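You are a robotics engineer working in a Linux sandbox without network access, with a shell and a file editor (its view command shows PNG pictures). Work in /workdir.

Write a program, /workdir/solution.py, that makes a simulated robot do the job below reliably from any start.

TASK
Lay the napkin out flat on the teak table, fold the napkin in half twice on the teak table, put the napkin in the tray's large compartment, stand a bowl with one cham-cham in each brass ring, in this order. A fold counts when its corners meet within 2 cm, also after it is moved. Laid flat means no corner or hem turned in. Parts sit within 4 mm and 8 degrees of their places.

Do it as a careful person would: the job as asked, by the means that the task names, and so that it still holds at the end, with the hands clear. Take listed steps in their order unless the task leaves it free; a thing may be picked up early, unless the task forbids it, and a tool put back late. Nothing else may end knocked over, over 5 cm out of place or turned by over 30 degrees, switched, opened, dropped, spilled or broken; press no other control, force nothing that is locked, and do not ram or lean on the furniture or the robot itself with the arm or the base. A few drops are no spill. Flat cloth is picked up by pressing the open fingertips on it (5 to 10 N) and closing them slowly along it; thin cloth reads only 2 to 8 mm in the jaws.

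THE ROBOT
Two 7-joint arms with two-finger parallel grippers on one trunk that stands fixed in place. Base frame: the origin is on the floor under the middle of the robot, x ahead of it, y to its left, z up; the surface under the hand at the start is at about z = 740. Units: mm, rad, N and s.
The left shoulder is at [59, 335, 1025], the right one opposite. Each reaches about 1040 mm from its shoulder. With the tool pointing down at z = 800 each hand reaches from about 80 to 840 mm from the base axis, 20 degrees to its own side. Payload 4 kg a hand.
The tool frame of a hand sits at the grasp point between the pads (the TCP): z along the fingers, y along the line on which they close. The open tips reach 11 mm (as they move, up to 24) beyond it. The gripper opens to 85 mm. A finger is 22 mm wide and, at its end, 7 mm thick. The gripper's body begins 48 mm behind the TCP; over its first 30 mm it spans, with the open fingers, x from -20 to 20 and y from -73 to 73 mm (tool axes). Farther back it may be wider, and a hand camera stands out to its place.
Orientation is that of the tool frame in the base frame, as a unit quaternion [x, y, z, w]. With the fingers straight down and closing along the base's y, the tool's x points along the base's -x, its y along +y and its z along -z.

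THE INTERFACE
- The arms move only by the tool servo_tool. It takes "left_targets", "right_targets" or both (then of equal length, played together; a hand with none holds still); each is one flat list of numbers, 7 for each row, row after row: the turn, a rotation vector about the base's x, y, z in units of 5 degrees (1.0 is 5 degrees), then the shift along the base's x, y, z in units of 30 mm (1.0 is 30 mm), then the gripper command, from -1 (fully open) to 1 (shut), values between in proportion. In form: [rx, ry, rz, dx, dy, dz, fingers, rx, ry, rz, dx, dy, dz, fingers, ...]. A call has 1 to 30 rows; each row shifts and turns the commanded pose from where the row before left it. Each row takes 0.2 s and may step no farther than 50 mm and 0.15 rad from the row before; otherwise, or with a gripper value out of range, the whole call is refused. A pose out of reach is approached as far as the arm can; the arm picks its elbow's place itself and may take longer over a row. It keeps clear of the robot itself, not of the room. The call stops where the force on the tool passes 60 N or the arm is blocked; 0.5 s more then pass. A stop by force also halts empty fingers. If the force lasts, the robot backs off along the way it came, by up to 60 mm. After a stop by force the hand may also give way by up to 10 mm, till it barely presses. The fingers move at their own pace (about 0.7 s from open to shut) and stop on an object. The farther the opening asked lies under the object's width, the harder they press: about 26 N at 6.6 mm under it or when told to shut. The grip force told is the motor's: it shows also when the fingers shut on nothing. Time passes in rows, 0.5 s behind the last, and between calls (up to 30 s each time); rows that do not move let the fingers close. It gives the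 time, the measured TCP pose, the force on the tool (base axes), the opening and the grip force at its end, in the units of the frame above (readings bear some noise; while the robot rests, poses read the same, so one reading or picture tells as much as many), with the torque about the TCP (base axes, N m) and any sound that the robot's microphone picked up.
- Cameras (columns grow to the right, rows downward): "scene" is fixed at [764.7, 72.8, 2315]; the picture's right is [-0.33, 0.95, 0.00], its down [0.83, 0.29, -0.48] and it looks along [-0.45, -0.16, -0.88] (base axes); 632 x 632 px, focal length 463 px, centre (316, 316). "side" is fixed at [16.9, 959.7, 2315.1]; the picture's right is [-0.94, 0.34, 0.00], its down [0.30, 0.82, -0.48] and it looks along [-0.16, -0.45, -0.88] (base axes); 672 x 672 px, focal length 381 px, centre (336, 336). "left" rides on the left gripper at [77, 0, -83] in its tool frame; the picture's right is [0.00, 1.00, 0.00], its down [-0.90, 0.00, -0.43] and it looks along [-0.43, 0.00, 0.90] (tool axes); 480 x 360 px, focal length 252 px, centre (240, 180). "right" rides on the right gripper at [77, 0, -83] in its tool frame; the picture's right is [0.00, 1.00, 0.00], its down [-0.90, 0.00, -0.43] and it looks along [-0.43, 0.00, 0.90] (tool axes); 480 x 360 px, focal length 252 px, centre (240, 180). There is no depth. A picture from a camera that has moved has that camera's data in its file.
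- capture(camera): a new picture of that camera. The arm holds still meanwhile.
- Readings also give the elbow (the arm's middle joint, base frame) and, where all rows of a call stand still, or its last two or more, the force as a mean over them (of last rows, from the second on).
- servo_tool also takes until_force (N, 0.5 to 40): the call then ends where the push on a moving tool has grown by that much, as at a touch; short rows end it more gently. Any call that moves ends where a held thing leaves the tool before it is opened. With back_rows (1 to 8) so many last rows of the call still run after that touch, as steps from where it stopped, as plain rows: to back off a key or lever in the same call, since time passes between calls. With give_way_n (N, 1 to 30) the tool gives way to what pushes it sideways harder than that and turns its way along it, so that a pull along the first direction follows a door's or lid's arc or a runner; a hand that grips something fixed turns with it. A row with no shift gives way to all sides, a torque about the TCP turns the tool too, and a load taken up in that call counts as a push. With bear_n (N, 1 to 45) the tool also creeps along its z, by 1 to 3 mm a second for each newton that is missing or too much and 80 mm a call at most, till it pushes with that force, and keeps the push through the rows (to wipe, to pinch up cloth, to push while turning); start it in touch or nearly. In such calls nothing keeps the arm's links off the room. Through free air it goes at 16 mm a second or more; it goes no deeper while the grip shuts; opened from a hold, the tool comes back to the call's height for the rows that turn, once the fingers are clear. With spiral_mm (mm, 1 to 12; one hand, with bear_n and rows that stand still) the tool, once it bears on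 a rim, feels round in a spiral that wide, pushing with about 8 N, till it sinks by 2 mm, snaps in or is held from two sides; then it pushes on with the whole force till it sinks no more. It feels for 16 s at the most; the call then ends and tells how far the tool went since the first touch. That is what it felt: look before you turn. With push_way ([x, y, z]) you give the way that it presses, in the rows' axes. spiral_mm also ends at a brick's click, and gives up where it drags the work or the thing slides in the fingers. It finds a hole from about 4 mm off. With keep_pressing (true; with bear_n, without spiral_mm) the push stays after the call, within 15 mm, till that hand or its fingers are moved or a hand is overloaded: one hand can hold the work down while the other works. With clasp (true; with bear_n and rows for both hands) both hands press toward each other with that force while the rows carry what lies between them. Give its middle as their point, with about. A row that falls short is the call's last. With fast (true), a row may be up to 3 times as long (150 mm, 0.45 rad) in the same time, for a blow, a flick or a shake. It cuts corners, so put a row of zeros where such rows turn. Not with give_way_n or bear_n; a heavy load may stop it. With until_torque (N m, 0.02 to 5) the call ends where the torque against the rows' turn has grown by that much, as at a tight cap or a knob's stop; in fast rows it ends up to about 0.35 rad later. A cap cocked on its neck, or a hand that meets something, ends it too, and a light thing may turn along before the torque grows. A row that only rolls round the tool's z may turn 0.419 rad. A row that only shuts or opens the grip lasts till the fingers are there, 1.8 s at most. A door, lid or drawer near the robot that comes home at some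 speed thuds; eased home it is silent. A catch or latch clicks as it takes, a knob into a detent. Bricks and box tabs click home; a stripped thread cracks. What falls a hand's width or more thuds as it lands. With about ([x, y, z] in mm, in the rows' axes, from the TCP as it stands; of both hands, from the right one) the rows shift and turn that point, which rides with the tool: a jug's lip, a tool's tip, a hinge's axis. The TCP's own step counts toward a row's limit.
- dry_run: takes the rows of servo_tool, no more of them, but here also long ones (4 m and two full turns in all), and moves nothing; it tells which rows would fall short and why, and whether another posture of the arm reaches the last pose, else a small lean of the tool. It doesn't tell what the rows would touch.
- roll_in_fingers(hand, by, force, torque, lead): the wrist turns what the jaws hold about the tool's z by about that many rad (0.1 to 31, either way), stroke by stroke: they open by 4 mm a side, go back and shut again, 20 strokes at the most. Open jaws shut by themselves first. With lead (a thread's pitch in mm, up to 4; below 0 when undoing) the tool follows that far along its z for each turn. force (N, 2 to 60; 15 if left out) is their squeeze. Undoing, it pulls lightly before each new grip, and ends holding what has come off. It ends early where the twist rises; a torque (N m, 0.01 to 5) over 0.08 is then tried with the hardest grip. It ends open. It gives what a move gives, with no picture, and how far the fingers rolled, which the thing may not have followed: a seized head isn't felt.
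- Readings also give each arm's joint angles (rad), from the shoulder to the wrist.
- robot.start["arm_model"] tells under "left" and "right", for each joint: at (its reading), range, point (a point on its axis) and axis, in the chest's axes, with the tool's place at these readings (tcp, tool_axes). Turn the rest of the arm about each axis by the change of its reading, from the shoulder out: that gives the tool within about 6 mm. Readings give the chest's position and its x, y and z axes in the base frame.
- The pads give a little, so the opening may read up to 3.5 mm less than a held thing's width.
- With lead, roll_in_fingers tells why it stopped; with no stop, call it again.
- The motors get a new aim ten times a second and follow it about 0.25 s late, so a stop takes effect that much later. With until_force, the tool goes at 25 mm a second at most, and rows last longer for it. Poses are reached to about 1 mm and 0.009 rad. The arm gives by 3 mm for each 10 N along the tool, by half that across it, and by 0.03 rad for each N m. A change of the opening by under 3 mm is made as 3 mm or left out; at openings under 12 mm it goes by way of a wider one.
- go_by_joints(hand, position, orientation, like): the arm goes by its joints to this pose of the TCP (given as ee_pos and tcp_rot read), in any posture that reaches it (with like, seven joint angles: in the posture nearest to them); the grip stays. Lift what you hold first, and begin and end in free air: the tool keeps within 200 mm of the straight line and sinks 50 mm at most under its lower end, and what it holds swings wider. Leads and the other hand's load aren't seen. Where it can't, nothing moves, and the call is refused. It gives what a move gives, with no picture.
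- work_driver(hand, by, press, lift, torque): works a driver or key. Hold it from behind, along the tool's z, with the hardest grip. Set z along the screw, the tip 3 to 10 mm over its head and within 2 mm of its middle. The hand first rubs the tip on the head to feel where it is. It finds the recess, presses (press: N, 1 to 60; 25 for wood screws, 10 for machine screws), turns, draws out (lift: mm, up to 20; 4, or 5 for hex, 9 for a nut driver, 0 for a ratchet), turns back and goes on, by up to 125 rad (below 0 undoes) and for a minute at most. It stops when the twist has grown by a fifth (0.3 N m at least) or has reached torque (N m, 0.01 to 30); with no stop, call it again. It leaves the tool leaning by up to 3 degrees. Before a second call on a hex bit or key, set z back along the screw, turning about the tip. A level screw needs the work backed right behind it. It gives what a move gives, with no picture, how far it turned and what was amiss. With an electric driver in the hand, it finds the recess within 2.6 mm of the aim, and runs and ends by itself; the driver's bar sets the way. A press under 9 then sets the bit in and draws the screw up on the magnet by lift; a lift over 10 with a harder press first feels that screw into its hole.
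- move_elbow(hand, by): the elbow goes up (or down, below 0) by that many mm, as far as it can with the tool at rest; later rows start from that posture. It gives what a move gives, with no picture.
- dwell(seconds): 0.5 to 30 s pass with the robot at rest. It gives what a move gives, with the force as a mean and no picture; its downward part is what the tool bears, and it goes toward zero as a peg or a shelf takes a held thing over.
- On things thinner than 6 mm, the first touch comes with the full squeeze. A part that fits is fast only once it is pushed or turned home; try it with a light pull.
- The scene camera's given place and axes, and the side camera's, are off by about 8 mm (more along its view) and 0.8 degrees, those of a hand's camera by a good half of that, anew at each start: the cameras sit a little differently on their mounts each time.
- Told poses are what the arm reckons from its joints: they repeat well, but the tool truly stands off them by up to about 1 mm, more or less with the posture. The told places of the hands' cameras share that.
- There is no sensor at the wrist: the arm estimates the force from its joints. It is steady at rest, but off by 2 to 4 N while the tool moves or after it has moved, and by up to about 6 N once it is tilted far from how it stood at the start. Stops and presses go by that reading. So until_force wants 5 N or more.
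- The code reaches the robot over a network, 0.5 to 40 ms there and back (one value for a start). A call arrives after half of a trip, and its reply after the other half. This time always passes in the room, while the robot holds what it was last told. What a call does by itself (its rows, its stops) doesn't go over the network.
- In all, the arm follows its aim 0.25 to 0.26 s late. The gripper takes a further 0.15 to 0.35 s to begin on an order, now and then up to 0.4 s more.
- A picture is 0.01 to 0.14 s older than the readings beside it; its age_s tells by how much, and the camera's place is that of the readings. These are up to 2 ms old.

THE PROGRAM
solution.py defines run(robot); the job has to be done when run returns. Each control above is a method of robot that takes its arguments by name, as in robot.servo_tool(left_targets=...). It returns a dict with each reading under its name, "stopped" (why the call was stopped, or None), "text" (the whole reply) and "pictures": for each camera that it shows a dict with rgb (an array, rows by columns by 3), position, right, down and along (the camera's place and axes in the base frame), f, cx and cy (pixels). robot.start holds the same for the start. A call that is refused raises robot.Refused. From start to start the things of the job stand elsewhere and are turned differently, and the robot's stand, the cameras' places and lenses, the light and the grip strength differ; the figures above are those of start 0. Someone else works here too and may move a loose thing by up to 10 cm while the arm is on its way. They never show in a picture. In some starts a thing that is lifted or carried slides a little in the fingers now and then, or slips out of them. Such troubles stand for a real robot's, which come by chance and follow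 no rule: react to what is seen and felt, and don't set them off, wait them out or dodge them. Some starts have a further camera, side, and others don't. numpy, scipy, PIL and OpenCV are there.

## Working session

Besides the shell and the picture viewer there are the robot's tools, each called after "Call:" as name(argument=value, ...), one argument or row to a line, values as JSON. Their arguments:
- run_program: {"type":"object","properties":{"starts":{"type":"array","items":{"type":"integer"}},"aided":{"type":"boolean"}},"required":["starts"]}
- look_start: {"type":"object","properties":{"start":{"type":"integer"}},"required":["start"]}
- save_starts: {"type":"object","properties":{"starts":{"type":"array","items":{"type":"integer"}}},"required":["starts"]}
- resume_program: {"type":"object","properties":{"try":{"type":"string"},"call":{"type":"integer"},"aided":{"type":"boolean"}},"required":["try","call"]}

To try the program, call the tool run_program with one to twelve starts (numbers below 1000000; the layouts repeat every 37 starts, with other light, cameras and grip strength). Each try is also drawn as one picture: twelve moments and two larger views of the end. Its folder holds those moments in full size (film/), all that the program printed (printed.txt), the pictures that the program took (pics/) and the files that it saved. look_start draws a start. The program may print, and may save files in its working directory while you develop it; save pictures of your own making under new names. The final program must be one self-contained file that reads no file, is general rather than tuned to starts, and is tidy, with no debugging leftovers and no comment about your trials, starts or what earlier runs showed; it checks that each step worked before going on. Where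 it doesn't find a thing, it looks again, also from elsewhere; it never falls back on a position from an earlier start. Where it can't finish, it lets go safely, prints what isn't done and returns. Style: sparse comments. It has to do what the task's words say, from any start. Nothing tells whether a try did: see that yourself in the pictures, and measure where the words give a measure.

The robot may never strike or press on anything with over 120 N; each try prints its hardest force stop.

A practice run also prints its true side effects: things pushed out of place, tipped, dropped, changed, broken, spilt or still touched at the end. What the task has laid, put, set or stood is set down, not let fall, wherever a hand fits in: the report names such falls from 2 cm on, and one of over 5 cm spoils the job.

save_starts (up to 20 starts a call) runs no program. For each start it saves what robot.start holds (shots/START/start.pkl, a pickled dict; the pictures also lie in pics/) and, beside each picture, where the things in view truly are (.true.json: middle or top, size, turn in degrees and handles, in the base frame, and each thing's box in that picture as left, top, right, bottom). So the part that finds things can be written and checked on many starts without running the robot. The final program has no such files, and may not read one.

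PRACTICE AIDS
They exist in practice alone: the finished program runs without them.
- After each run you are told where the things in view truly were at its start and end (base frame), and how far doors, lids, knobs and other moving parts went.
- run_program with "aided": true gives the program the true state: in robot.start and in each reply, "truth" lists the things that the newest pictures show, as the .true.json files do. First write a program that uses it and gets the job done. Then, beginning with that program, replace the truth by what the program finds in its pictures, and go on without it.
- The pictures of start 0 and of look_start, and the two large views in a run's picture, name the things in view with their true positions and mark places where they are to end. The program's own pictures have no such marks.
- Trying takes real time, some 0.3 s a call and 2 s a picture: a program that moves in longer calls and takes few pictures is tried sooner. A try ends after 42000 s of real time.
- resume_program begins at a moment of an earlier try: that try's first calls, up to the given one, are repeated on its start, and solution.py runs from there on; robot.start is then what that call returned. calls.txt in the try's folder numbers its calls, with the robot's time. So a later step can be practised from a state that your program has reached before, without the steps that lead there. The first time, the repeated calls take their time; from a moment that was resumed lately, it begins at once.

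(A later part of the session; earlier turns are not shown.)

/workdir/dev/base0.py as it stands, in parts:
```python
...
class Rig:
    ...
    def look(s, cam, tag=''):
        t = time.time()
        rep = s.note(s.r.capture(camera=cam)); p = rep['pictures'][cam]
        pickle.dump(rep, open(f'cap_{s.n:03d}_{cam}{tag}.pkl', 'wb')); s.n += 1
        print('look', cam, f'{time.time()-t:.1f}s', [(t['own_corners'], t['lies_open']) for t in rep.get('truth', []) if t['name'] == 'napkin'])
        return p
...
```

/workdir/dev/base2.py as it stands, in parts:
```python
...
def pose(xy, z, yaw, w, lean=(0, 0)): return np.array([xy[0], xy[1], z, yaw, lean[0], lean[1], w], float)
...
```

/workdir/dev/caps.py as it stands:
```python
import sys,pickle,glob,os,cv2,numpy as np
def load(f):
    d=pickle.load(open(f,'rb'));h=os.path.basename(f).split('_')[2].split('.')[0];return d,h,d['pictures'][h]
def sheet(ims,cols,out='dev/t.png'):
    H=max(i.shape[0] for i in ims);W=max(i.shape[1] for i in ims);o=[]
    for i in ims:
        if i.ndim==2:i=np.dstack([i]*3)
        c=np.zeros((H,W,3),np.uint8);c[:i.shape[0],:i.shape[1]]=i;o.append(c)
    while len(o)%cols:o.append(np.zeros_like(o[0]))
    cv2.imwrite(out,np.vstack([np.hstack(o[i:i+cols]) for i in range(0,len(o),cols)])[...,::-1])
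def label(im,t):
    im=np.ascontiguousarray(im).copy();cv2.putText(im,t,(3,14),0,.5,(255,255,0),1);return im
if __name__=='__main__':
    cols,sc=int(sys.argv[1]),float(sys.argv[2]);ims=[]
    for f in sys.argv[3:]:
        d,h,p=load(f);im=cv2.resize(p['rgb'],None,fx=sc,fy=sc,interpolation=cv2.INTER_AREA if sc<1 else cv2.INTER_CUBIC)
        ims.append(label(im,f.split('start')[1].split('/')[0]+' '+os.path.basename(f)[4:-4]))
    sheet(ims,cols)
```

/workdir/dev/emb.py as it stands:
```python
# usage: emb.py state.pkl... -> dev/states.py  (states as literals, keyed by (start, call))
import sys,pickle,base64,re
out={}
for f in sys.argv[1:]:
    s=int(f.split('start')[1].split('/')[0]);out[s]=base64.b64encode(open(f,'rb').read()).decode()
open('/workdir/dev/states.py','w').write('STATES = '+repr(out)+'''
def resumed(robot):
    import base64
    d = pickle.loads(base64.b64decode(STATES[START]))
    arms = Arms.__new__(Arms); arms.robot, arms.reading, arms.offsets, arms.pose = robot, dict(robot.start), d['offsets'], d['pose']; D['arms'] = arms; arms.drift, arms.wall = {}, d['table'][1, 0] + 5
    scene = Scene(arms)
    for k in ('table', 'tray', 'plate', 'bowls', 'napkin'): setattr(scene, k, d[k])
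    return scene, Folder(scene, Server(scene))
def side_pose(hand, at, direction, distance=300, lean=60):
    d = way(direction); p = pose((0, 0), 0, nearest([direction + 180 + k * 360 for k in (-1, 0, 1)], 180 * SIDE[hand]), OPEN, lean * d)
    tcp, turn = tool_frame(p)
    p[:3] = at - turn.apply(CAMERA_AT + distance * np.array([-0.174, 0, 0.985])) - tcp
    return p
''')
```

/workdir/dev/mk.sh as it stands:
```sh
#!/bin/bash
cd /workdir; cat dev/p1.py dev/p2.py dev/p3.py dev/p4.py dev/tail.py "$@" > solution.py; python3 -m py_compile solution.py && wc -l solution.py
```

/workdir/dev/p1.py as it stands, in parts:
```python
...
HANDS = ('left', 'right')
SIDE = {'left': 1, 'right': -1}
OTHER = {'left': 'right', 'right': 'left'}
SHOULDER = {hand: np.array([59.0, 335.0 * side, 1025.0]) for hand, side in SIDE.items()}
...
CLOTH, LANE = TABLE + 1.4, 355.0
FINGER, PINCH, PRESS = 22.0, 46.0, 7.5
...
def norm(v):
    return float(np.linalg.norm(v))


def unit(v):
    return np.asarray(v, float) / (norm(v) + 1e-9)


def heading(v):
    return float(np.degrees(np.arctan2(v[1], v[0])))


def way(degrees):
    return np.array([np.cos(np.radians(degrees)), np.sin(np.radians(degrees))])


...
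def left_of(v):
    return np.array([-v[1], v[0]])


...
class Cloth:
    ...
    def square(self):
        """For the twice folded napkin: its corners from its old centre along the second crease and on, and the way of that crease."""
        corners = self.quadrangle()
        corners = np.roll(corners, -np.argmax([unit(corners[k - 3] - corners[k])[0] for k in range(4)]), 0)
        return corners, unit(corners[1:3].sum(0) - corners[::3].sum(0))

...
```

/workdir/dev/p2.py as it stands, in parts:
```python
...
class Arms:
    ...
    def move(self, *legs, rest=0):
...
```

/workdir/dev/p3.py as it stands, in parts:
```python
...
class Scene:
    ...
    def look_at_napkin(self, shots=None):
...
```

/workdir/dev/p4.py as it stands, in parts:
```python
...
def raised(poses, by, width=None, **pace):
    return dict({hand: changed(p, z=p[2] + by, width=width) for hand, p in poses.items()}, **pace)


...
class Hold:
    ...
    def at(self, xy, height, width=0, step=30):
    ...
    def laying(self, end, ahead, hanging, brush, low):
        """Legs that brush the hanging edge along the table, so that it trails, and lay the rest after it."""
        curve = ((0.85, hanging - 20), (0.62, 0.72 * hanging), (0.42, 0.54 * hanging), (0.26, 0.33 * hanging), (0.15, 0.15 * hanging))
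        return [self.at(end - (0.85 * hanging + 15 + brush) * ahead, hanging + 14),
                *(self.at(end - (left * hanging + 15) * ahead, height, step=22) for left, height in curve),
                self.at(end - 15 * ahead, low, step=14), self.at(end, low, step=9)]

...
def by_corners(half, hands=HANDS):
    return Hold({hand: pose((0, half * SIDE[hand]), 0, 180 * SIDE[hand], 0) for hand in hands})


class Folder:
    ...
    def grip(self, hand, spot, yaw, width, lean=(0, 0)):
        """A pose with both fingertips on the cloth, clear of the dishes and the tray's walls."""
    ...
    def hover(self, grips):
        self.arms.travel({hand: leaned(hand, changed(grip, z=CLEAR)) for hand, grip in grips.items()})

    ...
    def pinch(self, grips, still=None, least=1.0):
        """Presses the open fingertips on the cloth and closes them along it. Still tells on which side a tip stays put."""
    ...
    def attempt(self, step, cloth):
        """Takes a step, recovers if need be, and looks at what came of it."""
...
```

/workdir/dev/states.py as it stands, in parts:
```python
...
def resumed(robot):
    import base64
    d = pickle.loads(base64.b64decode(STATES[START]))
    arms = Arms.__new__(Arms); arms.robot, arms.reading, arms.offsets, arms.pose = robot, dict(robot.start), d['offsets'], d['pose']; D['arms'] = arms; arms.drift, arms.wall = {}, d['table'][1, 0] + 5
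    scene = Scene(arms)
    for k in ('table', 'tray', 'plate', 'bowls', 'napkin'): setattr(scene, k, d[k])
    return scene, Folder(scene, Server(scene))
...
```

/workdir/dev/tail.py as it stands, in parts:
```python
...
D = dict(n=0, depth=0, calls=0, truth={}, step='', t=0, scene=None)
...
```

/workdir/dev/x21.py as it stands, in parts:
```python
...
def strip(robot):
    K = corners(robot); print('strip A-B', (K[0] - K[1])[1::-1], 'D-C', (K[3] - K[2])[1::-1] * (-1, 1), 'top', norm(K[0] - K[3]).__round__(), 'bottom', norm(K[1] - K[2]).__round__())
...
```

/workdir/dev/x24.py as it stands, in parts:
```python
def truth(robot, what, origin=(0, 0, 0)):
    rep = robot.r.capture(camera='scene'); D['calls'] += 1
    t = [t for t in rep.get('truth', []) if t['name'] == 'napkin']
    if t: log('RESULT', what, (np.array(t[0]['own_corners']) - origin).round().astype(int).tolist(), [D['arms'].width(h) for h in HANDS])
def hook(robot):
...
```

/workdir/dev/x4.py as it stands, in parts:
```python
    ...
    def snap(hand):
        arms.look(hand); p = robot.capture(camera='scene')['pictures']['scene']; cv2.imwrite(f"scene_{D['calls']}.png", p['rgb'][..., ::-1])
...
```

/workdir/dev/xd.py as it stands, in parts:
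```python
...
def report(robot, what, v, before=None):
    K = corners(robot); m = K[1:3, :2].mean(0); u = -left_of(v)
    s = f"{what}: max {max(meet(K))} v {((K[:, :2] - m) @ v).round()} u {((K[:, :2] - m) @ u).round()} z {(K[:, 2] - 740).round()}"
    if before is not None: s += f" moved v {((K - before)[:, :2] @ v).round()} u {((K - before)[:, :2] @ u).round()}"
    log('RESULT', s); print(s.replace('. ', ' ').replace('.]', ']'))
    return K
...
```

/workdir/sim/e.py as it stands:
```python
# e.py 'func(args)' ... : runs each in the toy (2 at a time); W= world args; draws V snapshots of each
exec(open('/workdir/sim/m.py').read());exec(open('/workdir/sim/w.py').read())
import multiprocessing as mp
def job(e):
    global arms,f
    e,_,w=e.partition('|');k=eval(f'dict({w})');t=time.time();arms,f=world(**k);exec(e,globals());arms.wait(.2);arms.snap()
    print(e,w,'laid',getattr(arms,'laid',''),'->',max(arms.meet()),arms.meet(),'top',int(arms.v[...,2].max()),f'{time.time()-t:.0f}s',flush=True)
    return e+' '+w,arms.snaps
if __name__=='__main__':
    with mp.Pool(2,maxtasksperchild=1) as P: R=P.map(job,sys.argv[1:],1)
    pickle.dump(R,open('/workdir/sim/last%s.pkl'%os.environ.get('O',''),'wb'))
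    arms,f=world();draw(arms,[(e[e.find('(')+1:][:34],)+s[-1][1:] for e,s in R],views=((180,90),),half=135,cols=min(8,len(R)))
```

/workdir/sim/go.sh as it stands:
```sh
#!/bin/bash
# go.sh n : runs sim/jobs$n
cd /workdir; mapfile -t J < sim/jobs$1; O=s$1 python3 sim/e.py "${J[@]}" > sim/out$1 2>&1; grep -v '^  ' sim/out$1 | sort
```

```bash
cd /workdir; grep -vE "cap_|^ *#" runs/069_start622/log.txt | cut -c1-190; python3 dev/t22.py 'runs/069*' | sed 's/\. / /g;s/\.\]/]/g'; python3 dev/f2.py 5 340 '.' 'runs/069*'
```

```text
> look_at_napkin
= cloth [ 576.4 -120. ] area 1.014 True flat True rect [313.8 322.3] quad [[418, -269], [732, -279], [737, 23], [422, 45]] [([420, -267], 0.84, 0.85), ([731, -281], 0.96, 0.86), ([735, 22], 
= TRUE [[730, -284, 741], [735, 21, 742], [425, 43, 741], [417, -270, 741]] 0.99 746.0 meet [305, 311, 313, 313, 447, 431]
> fold_first
 > centred left [579.1  18.9 741.4  87.1   0.    0.   46. ]
 = [576.6  19.  741.4  87.1   0.    0.   46. ]
 > centred right [ 575.3 -259.3  741.4  -92.9    0.     0.    46. ]
 = [ 570.3 -259.1  741.4  -92.9    0.     0.    46. ]
 > pinch {'left': array([576.6,  19. , 741.4,  87.1,   0. ,   0. ,  46. ]), 'right': array([ 570.3, -259.1,  741.4,  -92.9,    0. ,    0. ,   46. ])}
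> look_at_napkin
= cloth [ 527.8 -111.3] area 0.521 True flat False rect [165.  320.1] quad [[456, -269], [615, -267], [599, 52], [441, 41]] [([453, -272], 0.99, 0.62), ([612, -268], 0.96, 0.82), ([591, 51],
= TRUE [[610, -271, 742], [595, 41, 743], [592, 51, 741], [600, -266, 741]] 0.5 756.0 meet [312, 11, 317, 11, 323, 307]
> fold_second
 > centred right [ 464.4 -113.3  749.2 -177.2   44.9    2.2   46. ]
 = [ 464.3 -111.   749.2 -177.2   44.9    2.2   46. ]
 > pinch {'right': array([ 464.3, -111. ,  749.2, -177.2,   44.9,    2.2,   46. ])}
 GRIP right [ 464.3 -111.   749.2 -177.2   44.9    2.2   46. ] start [ 774.4   24.8  962.9 -232.    20.8   12.4    0. ] end [ 469.  -213.8  755.  -232.     1.8   -2.4    0. ]
 RESULT chang [[29, -5, -206], [68, 6, -188], [40, 9, -207], [29, 7, -203]] [84.8, 2.0]
> look_at_napkin
= cloth [ 534.9 -163.7] area 0.260 True flat False rect [158.6 178.7] quad [[437, -230], [599, -248], [645, -114], [467, -73]] [([444, -212], 0.51, 0.26), ([635, -141], 0.45, 0.19), ([629, -
= TRUE [[620, -124, 741], [637, -140, 741], [632, -115, 741], [615, -112, 741]] 0.26 768.0 meet [23, 25, 17, 13, 15, 36]
> smooth
> look_at_napkin
= cloth [ 542.7 -148. ] area 0.261 True flat False rect [157.9 177.3] quad [[458, -221], [611, -233], [643, -82], [462, -66]] [([460, -218], 0.87, -0.14), ([637, -109], 0.28, 0.09), ([624, -
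= TRUE [[622, -95, 741], [639, -102, 742], [633, -84, 741], [614, -84, 741]] 0.26 769.0 meet [18, 19, 19, 14, 16, 31]
= short 12.1
> smooth
> look_at_napkin
= cloth [ 545.3 -133.5] area 0.252 True flat False rect [153.  172.9] quad [[468, -212], [611, -212], [641, -60], [461, -60]] [([469, -212], 0.95, -0.16), ([628, -61], 0.75, 0.54), ([484, -6
= TRUE [[621, -78, 741], [635, -74, 742], [630, -62, 741], [613, -68, 741]] 0.25 773.0 meet [15, 13, 18, 13, 18, 23]
= short 5.7
> stow
 > pinch {'right': array([ 531.8, -200.1,  741.9, -179.9,   -0. ,    7. ,   40. ])} {'right': array([-0.,  1.])}
> look_at_napkin
= cloth [ 645. -410.] area 0.271 True flat False rect [161.2 173.4] quad [[564, -485], [723, -492], [734, -333], [557, -334]] [([564, -485], 0.89, -0.17), ([716, -495], 0.82, 0.49), ([726, -
= TRUE [[718, -341, 746], [729, -346, 748], [726, -333, 746], [711, -334, 746]] 0.27 763.0 meet [12, 13, 15, 10, 11, 22]
= short 5.7
real 454
069/622 3 second true 36 est 19 u [-23  -3 -12 -30] v [-14 -27  -3  -3] z [1 1 1 1] head -10 area 0.260 [161 163 142 182] [159 179]
069/622 4 smooth true 31 est 12 u [-20  -2 -10 -29] v [-15 -20  -3  -5] z [1 2 1 1] head -5 area 0.261 [154 154 155 181] [158 177]
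069/622 5 smooth true 23 est 6 u [-20  -6 -11 -28] v [-18 -14  -2  -8] z [1 2 1 1] head 0 area 0.252 [152 143 155 180] [153 173]
069/622 6 stow true 22 est 6 u [-16  -5  -8 -23] v [ -8 -13   0  -1] z [6 8 6 6] head -1 area 0.271 [150 160 159 177] [161 173]
```

View /workdir/dev/t.png

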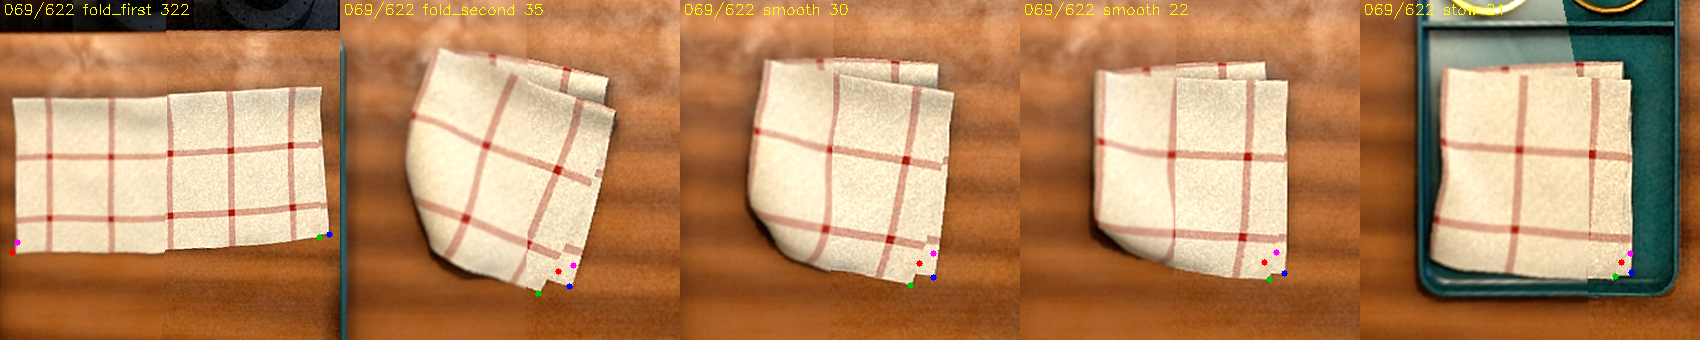

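```bash
cd /workdir; ls runs/069_start622/state*; grep -n "" runs/069_start622/calls.txt | sed -n '70,80p'; cat > dev/x25.py <<'E'
def scoop(f, cloth, end):
    corners = cloth.square()[0]; crease = unit(corners[1] - corners[0])
    spot = corners[:2].mean(0) - 4 * crease + 12 * left_of(crease)
    hand = min(HANDS, key=lambda hand: max(norm(place - SHOULDER[hand][:2]) for place in (spot, end)))
    grips = {hand: f.grip(hand, spot, heading(crease) + 180 * SIDE[hand], 40) + (0, 0, 0.5, 0, *(7 * left_of(crease)), 0)}
    f.hover(grips); f.pinch(grips, {hand: left_of(crease)})
    return hand, spot
def trial(robot):
    scene, f = resumed(robot); arms = f.arms; hook(robot); Y = np.array([0, 1.])
    cloth = scene.look_at_napkin(); report(robot, 'start', left_of(cloth.square()[1]))
    end = np.array([f.front + 150, scene.tray[1, 1] + 78])
    hand, spot = scoop(f, cloth, end); report(robot, 'scooped', Y)
    hold = by_corners(0, [hand]); H = 140
    arms.move(hold.at(spot + (0, 40), 100, step=14), hold.at(spot + (0, 120), H + 30, step=14), rest=3)
    truth(robot, 'hang', arms.pose[hand][:3]); arms.look(OTHER[hand])
    legs = hold.laying(end, -Y, H, 110, 13)
    arms.move(dict(raised({hand: legs[0][hand]}, 14), step=20), {'rows': 3}, *legs); report(robot, 'laid', Y)
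    arms.move(dict(hold.at(end - (0, 10), 14, 24), rows=2), {}, {}, hold.at(end - (0, 24), 20, 24, step=8), hold.at(end - (0, 40), 26, 24, step=8), hold.at(end - (0, 40), 70, 24))
    scene.napkin = end + (0, 60); D['last'] = 'fold_rehang'
    cloth = scene.look_at_napkin(); report(robot, 'free', left_of(cloth.square()[1]))
    cloth = f.attempt(f.smooth, cloth); report(robot, 'smooth', left_of(cloth.square()[1]))
    cloth = f.attempt(f.stow, cloth); report(robot, 'stow', left_of(cloth.square()[1]))
    cloth = f.attempt(f.smooth, cloth); report(robot, 'smooth', left_of(cloth.square()[1]))
E
```

```text
runs/069_start622/state_18_fold_second.pkl
runs/069_start622/state_33_smooth.pkl
runs/069_start622/state_3_fold_first.pkl
runs/069_start622/state_40_smooth.pkl
runs/069_start622/state_47_stow.pkl
70:70 127.4 s capture
71:71 133.1 s servo_tool
72:72 135.6 s servo_tool
73:73 136.3 s servo_tool
74:74 142.0 s servo_tool
75:75 142.0 s capture
76:76 142.0 s capture
77:77 146.8 s servo_tool
78:78 148.1 s servo_tool
79:79 151.6 s servo_tool
80:80 152.6 s servo_tool
```

```bash
cd /workdir; python3 dev/emb.py runs/069_start622/state_33_smooth.pkl; dev/mk.sh dev/states.py dev/xd.py dev/x24.py dev/x25.py
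```

```text
1641 solution.py
```

Call:
resume_program(
  try="069_start622",
  call=76,
  aided=true,
)

```text
start 622: the program ran to its end; ended at 235 s after 51 calls; force stops 0; side effects: none; picture: runs/070_start622/film.png
truly, at the start (base frame, mm): napkin middle [558.0, -102.0, 766.0], its own corners [[633.0, -180.0, 741.0], [635.0, -70.0, 741.0], [579.0, -7.0, 741.0], [438.0, -149.0, 741.0]], 27% lying open; teak table top [683.0, -92.0, 740.0], turned 90.0 degrees; tray's large compartment top [634.0, -400.0, 744.0], turned 90.0 degrees; steel katori bowl middle [554.0, 305.0, 754.0], turned 81.0 degrees; coconut cham-cham middle [672.0, 129.0, 755.0], turned -147.0 degrees; steel katori bowl middle [478.0, 102.0, 754.0], turned 159.0 degrees; coconut cham-cham middle [702.0, 83.0, 755.0], turned -147.0 degrees; sweets plate middle [687.0, 106.0, 748.0], turned 123.0 degrees; teal tray middle [583.0, -400.0, 749.0], turned -90.0 degrees
truly, at the end (base frame, mm): napkin middle [640.0, -364.0, 751.0], its own corners [[732.0, -350.0, 745.0], [719.0, -436.0, 745.0], [705.0, -251.0, 747.0], [687.0, -241.0, 743.0]], 32% lying open; teak table top [683.0, -92.0, 740.0], turned 90.0 degrees; tray's large compartment top [634.0, -400.0, 744.0], turned 90.0 degrees; steel katori bowl middle [554.0, 305.0, 754.0], turned 81.0 degrees; coconut cham-cham middle [672.0, 155.0, 755.0], turned -147.0 degrees; steel katori bowl middle [478.0, 102.0, 754.0], turned 159.0 degrees; coconut cham-cham middle [702.0, 110.0, 755.0], turned -147.0 degrees; teal tray middle [583.0, -400.0, 749.0], turned -90.0 degrees; sweets plate middle [687.0, 133.0, 748.0], turned 123.0 degrees
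start: max 36 v [-23   0  -0 -11] u [19  9 -9 -1] z [1 1 1 1]
scooped: max 40 v [-35  -2   2 -11] u [ 6  8 -8 -3] z [4 1 2 1]
laid: max 136 v [-88 -12  12 -78] u [ 64  28 -28  67] z [1 1 3 1]
free: max 136 v [-109  -26   26 -103] u [ -1  15 -15   7] z [1 1 3 1]
smooth: max 167 v [-138  -24   24 -102] u [ 21  19 -19  18] z [1 1 3 1]
stow: max 204 v [-196   -7    7 -111] u [-22   7  -7  11] z [ 5 28  3  5]
smooth: max 198 v [-190   -7    7 -110] u [-23   8  -8  10] z [5 7 3 5]
```

```bash
cd /workdir; grep -E "RESULT|w[0-9]\." runs/070_start622/log.txt | cut -c1-150 | head -24; python3 dev/f2.py 5 340 '.' 'runs/070*'; ls runs/070_start622/film
```

```text
RESULT start: max 36 v [-23.   0.  -0. -11.] u [19.  9. -9. -1.] z [1. 1. 1. 1.]
 #8 servo 153.1 r [ 520.7 -208.8  767.2] F[-1.4 -3.   8. ] w2.0/5.6  
 #9 servo 154.0 r [ 519.1 -207.7  770.7] F[-0.3 -0.6  0.1] w2.0/5.9  
 #10 servo 154.9 r [ 519.  -207.4  788.5] F[-1.8 -0.6  1.3] w2.0/6.7  
RESULT scooped: max 40 v [-35.  -2.   2. -11.] u [ 6.  8. -8. -3.] z [4. 1. 2. 1.]
#12 servo 158.8 r [ 516.1 -104.1  935.8] F[-0.3  0.2  0.2] w2.0/6.4  
RESULT hang [[69, -37, -169], [75, -26, -102], [86, 6, -170], [61, 22, -170]] [84.8, 2.0]
#15 servo 165.3 r [ 571.3 -213.4  778.9] F[-0.6 -0.7  0.7] w2.0/6.1  
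RESULT laid: max 136 v [-88. -12.  12. -78.] u [ 64.  28. -28.  67.] z [1. 1. 3. 1.]
RESULT free: max 136 v [-109.  -26.   26. -103.] u [ -1.  15. -15.   7.] z [1. 1. 3. 1.]
 #23 servo 179.6 l [ 300.2  619.7 1040.9] F[ 1.   1.1 -0.6] w84.8/0.0 r [ 580.9 -105.6  863.3] F[-1.   0.3  0.8] w0.0/35.3  
 #24 servo 180.9 r [ 580.4 -107.1  797.5] F[-0.9 -0.8 -0.3] w0.0/35.5  
 #25 servo 184.4 r [555.7 -72.7 798.7] F[ 0.   0.  -0.1] w0.0/35.5  
 #26 servo 185.3 l [ 300.5  619.4 1041. ] F[ 0.7  1.1 -1.1] w84.8/0.0 r [555.7 -73.6 864.1] F[-0.1 -1.2 -0.3] w0.0/35.4  
RESULT smooth: max 167 v [-138.  -24.   24. -102.] u [ 21.  19. -19.  18.] z [1. 1. 3. 1.]
  #34 servo 200.8 r [ 578.3 -169.7  765.9] F[ 0.2 -1.4  4.7] w3.1/15.4  
  #35 servo 201.7 r [ 577.  -170.   770.9] F[-0.4 -0.1  1.3] w3.1/15.7  
  #36 servo 202.6 r [ 577.8 -169.9  788.7] F[-0.1 -0.5  1.3] w3.1/15.4  
 #37 servo 208.1 r [ 629.3 -453.1  779.5] F[-2.6 -0.4  1.2] w3.1/15.6  
RESULT stow: max 204 v [-196.   -7.    7. -111.] u [-22.   7.  -7.  11.] z [ 5. 28.  3.  5.]
 #44 servo 223.5 l [ 300.7  619.5 1041.3] F[0.2 0.5 0.5] w84.8/0.0 r [ 656.9 -396.5  863.5] F[-0.3 -0.5  0.1] w0.0/34.7  
 #45 servo 224.8 r [ 656.7 -396.   800.5] F[-0.9 -1.2  0.5] w0.0/35.6  
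 #46 servo 227.8 r [ 650.6 -371.3  802.7] F[-0.7 -0.4 -0.3] w0.0/35.3  
 #47 servo 228.7 l [ 299.5  619.5 1041.5] F[1.8 1.5 0.8] w84.8/0.2 r [ 650.8 -370.9  863.9] F[-1.2 -0.3 -0.7] w0.0/35.5  
00_77s.png
01_91s.png
02_105s.png
03_119s.png
04_136s.png
05_143s.png
06_159s.png
07_174s.png
08_191s.png
09_217s.png
10_229s.png
11_235s.png
```

View /workdir/dev/t.png

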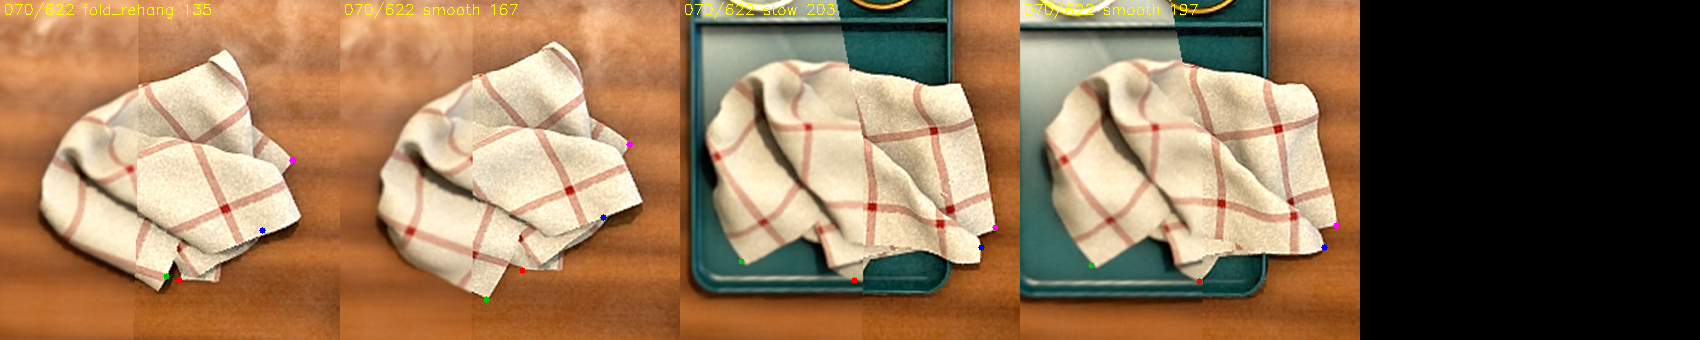

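```bash
cd /workdir; cat >> sim/w.py <<'E'
def quad(tag,n):
    v=arms.v;K=np.array([v[16,16],v[0,16],v[0,0],v[16,0]])[:,:2];c=v[8,8,:2];m=K[1:3].mean(0);d=heading(m-c);u,w=way(d-45),way(d+45)
    return f"{tag} {max(norm(a-b) for a in K for b in K):.0f} u{((K-m)@u).round().astype(int).tolist()} v{((K-m)@w).round().astype(int).tolist()}"
def cl(pitch=42,roll=0,turn=0,inset=10,H=203,brush=200,shear=6,lean=45,low=13,roll0=0,p2=0,speed=22,drag=0):
    strip(arms,f,shear=shear);o=way(0);h='right';Y=330
    v=arms.v;v[...,1]+=Y;arms.set(v);spot=arms.v[8,8,:2]+inset*o
    f.pinch({h:pose(spot,CLOTH+4,-180,PINCH,lean*o)});n=way(-90);a=way(-90+turn)
    def at(xy,z,r=0,w=0): return {h:pose(xy,CLOTH+z+4,-180,w,(lean-pitch-r*p2)*o-(roll0+r*roll)*n)}
    xy=spot+60*o;arms.move(dict(at(xy,H+28),step=20),{'rows':4});end=xy+(.85*H+15+brush)*a
    v=arms.v-arms.pose[h][:3];hg=[v[c].round().astype(int).tolist() for c in((16,16),(0,16),(0,0),(16,0))]
    curve=((0.85,H-20,0),(0.62,.72*H,.3),(0.42,.54*H,.55),(0.26,.33*H,.8),(0.15,.15*H,1))
    arms.move(at(xy,H+14),*(dict(at(end-(l*H+15)*a,z,r),step=speed) for l,z,r in curve),dict(at(end-15*a,low,1),step=14),dict(at(end+drag*a,low,1),step=9));arms.snap('laid')
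    arms.laid=quad('',n)+f' hang{hg}'.replace(' ','')
E
cat > sim/jobs1 <<'E'
cl()|flip=0
cl()|flip=1
cl(brush=80)|flip=0
cl(brush=80)|flip=1
cl(pitch=30)|flip=0
cl(pitch=30)|flip=1
cl(pitch=54)|flip=0
cl(pitch=54)|flip=1
cl(roll=50)|flip=0
cl(roll=50)|flip=1
cl(turn=-15)|flip=0
cl(turn=15)|flip=0
E
time timeout 570 sim/go.sh 1; cat sim/outs1 2>/dev/null; cat sim/out1 | cut -c1-220
```

```text
cl() flip=0 laid  67 u[33, 9, -9, 1] v[-45, -7, 7, -4]hang[[18,19,-198],[9,10,-201],[9,-5,-201],[19,-23,-198]] -> 66 [52, 45, 22, 14, 8, 66] top 796 47s
cl() flip=1 laid  37 u[11, 9, -9, 1] v[-24, -7, 7, -2]hang[[21,23,-199],[10,8,-201],[8,-9,-201],[16,-19,-198]] -> 37 [24, 17, 23, 13, 10, 37] top 779 44s
cl(brush=80) flip=0 laid  40 u[23, 9, -9, 6] v[-4, 11, -11, -29]hang[[18,19,-198],[9,10,-201],[9,-5,-201],[19,-23,-198]] -> 42 [33, 16, 29, 24, 42, 31] top 800 44s
cl(brush=80) flip=1 laid  56 u[25, 9, -9, -4] v[-41, -4, 4, -26]hang[[21,23,-199],[10,8,-201],[8,-9,-201],[16,-19,-198]] -> 57 [32, 44, 24, 32, 33, 57] top 780 40s
cl(pitch=30) flip=0 laid  46 u[15, 1, -1, 8] v[9, 18, -18, -28]hang[[49,14,-192],[40,10,-197],[43,-10,-196],[48,-24,-193]] -> 48 [41, 15, 37, 13, 48, 33] top 791 49s
cl(pitch=30) flip=1 laid  47 u[24, 12, -12, -2] v[-23, -8, 8, -1]hang[[50,22,-192],[45,10,-196],[39,-10,-197],[47,-14,-193]] -> 47 [33, 19, 29, 13, 16, 47] top 777 45s
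cl(pitch=54) flip=0 laid  81 u[41, 2, -2, 15] v[-67, -2, 2, -39]hang[[-16,22,-198],[-23,8,-200],[-25,-6,-200],[-11,-23,-199]] -> 81 [38, 76, 5, 44, 40, 81] top 778 52s
cl(pitch=54) flip=1 laid  24 u[-3, -4, 4, 10] v[-22, 0, 0, -8]hang[[-9,24,-199],[-23,6,-200],[-23,-8,-200],[-18,-21,-198]] -> 23 [19, 22, 7, 10, 16, 23] top 797 50s
cl(roll=50) flip=0 laid  35 u[22, 3, -3, 14] v[-23, -1, 1, -17]hang[[18,19,-198],[9,10,-201],[9,-5,-201],[19,-23,-198]] -> 35 [11, 29, 7, 25, 19, 35] top 775 53s
cl(roll=50) flip=1 laid  35 u[25, 10, -10, 4] v[-11, 10, -10, -24]hang[[21,23,-199],[10,8,-201],[8,-9,-201],[16,-19,-198]] -> 35 [25, 26, 28, 20, 35, 34] top 790 52s
cl(turn=-15) flip=0 laid  35 u[14, 13, -13, 7] v[-1, 6, -6, -28]hang[[18,19,-198],[9,10,-201],[9,-5,-201],[19,-23,-198]] -> 35 [28, 8, 28, 29, 35, 28] top 787 55s
cl(turn=15) flip=0 laid  76 u[34, 11, -11, -3] v[-52, -10, 10, 1]hang[[18,19,-198],[9,10,-201],[9,-5,-201],[19,-23,-198]] -> 75 [63, 47, 29, 12, 17, 75] top 796 53s
cl() flip=1 laid  37 u[11, 9, -9, 1] v[-24, -7, 7, -2]hang[[21,23,-199],[10,8,-201],[8,-9,-201],[16,-19,-198]] -> 37 [24, 17, 23, 13, 10, 37] top 779 44s
cl() flip=0 laid  67 u[33, 9, -9, 1] v[-45, -7, 7, -4]hang[[18,19,-198],[9,10,-201],[9,-5,-201],[19,-23,-198]] -> 66 [52, 45, 22, 14, 8, 66] top 796 47s
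cl(brush=80) flip=1 laid  56 u[25, 9, -9, -4] v[-41, -4, 4, -26]hang[[21,23,-199],[10,8,-201],[8,-9,-201],[16,-19,-198]] -> 57 [32, 44, 24, 32, 33, 57] top 780 40s
cl(brush=80) flip=0 laid  40 u[23, 9, -9, 6] v[-4, 11, -11, -29]hang[[18,19,-198],[9,10,-201],[9,-5,-201],[19,-23,-198]] -> 42 [33, 16, 29, 24, 42, 31] top 800 44s
cl(pitch=30) flip=1 laid  47 u[24, 12, -12, -2] v[-23, -8, 8, -1]hang[[50,22,-192],[45,10,-196],[39,-10,-197],[47,-14,-193]] -> 47 [33, 19, 29, 13, 16, 47] top 777 45s
cl(pitch=30) flip=0 laid  46 u[15, 1, -1, 8] v[9, 18, -18, -28]hang[[49,14,-192],[40,10,-197],[43,-10,-196],[48,-24,-193]] -> 48 [41, 15, 37, 13, 48, 33] top 791 49s
cl(pitch=54) flip=1 laid  24 u[-3, -4, 4, 10] v[-22, 0, 0, -8]hang[[-9,24,-199],[-23,6,-200],[-23,-8,-200],[-18,-21,-198]] -> 23 [19, 22, 7, 10, 16, 23] top 797 50s
cl(pitch=54) flip=0 laid  81 u[41, 2, -2, 15] v[-67, -2, 2, -39]hang[[-16,22,-198],[-23,8,-200],[-25,-6,-200],[-11,-23,-199]] -> 81 [38, 76, 5, 44, 40, 81] top 778 52s
cl(roll=50) flip=0 laid  35 u[22, 3, -3, 14] v[-23, -1, 1, -17]hang[[18,19,-198],[9,10,-201],[9,-5,-201],[19,-23,-198]] -> 35 [11, 29, 7, 25, 19, 35] top 775 53s
cl(roll=50) flip=1 laid  35 u[25, 10, -10, 4] v[-11, 10, -10, -24]hang[[21,23,-199],[10,8,-201],[8,-9,-201],[16,-19,-198]] -> 35 [25, 26, 28, 20, 35, 34] top 790 52s
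cl(turn=15) flip=0 laid  76 u[34, 11, -11, -3] v[-52, -10, 10, 1]hang[[18,19,-198],[9,10,-201],[9,-5,-201],[19,-23,-198]] -> 75 [63, 47, 29, 12, 17, 75] top 796 53s
cl(turn=-15) flip=0 laid  35 u[14, 13, -13, 7] v[-1, 6, -6, -28]hang[[18,19,-198],[9,10,-201],[9,-5,-201],[19,-23,-198]] -> 35 [28, 8, 28, 29, 35, 28] top 787 55s
real	4m54.222s
user	9m40.775s
sys	0m0.216s
```

```bash
cd /workdir; ls; ls dev; wc -l dev/p1.py dev/p2.py dev/p3.py dev/p4.py dev/tail.py dev/x24.py; cat dev/mk.sh
```

```text
MUJOCO_LOG.TXT
__pycache__
dev
pics
runs
shots
sim
solution.py
start0
ba.pkl
ba.py
base0.py
base1.py
base2.py
caps.py
cl.py
e1.py
e10.py
e11.py
e2.py
e3.py
e4.py
e5.py
e6.py
e7.py
e8.py
e9.py
emb.py
f2.py
fc.py
keys0.py
m0.png
m20.png
mk.sh
mont.py
n.png
off
off.py
p1.py
p1_065.py
p1n.py
p2.py
p3.py
p4.py
p4_020.py
p4_028.py
p4_033.py
p4_047.py
p4_048.py
p4_058.py
p4_065.py
res.sh
rt.py
rv.py
s1.py
states.py
sum.py
t.png
t1.png
t1.py
t10.py
t11.py
t12.py
t13.py
t14.py
t15.py
t16.py
t17.py
t18.py
t19.py
t2.png
t2.py
t20.py
t21.py
t22.py
t3.py
t4.py
t5.py
t6.py
t7.py
t8.py
t9.py
tail.py
tile.py
ts1.png
ts2.png
vt.py
x1.py
x10.py
x11.py
x12.py
x13.py
x14.py
x15.py
x16.py
x17.py
x18.py
x19.py
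x2.py
x20.py
x21.py
x22.py
x23.py
x24.py
x25.py
x3.py
x4.py
x5.py
x6.py
x7.py
x8.py
x9.py
xc.py
xd.py
zc.py
  417 dev/p1.py
  186 dev/p2.py
  365 dev/p3.py
  478 dev/p4.py
   67 dev/tail.py
   37 dev/x24.py
 1550 total
#!/bin/bash
cd /workdir; cat dev/p1.py dev/p2.py dev/p3.py dev/p4.py dev/tail.py "$@" > solution.py; python3 -m py_compile solution.py && wc -l solution.py
```

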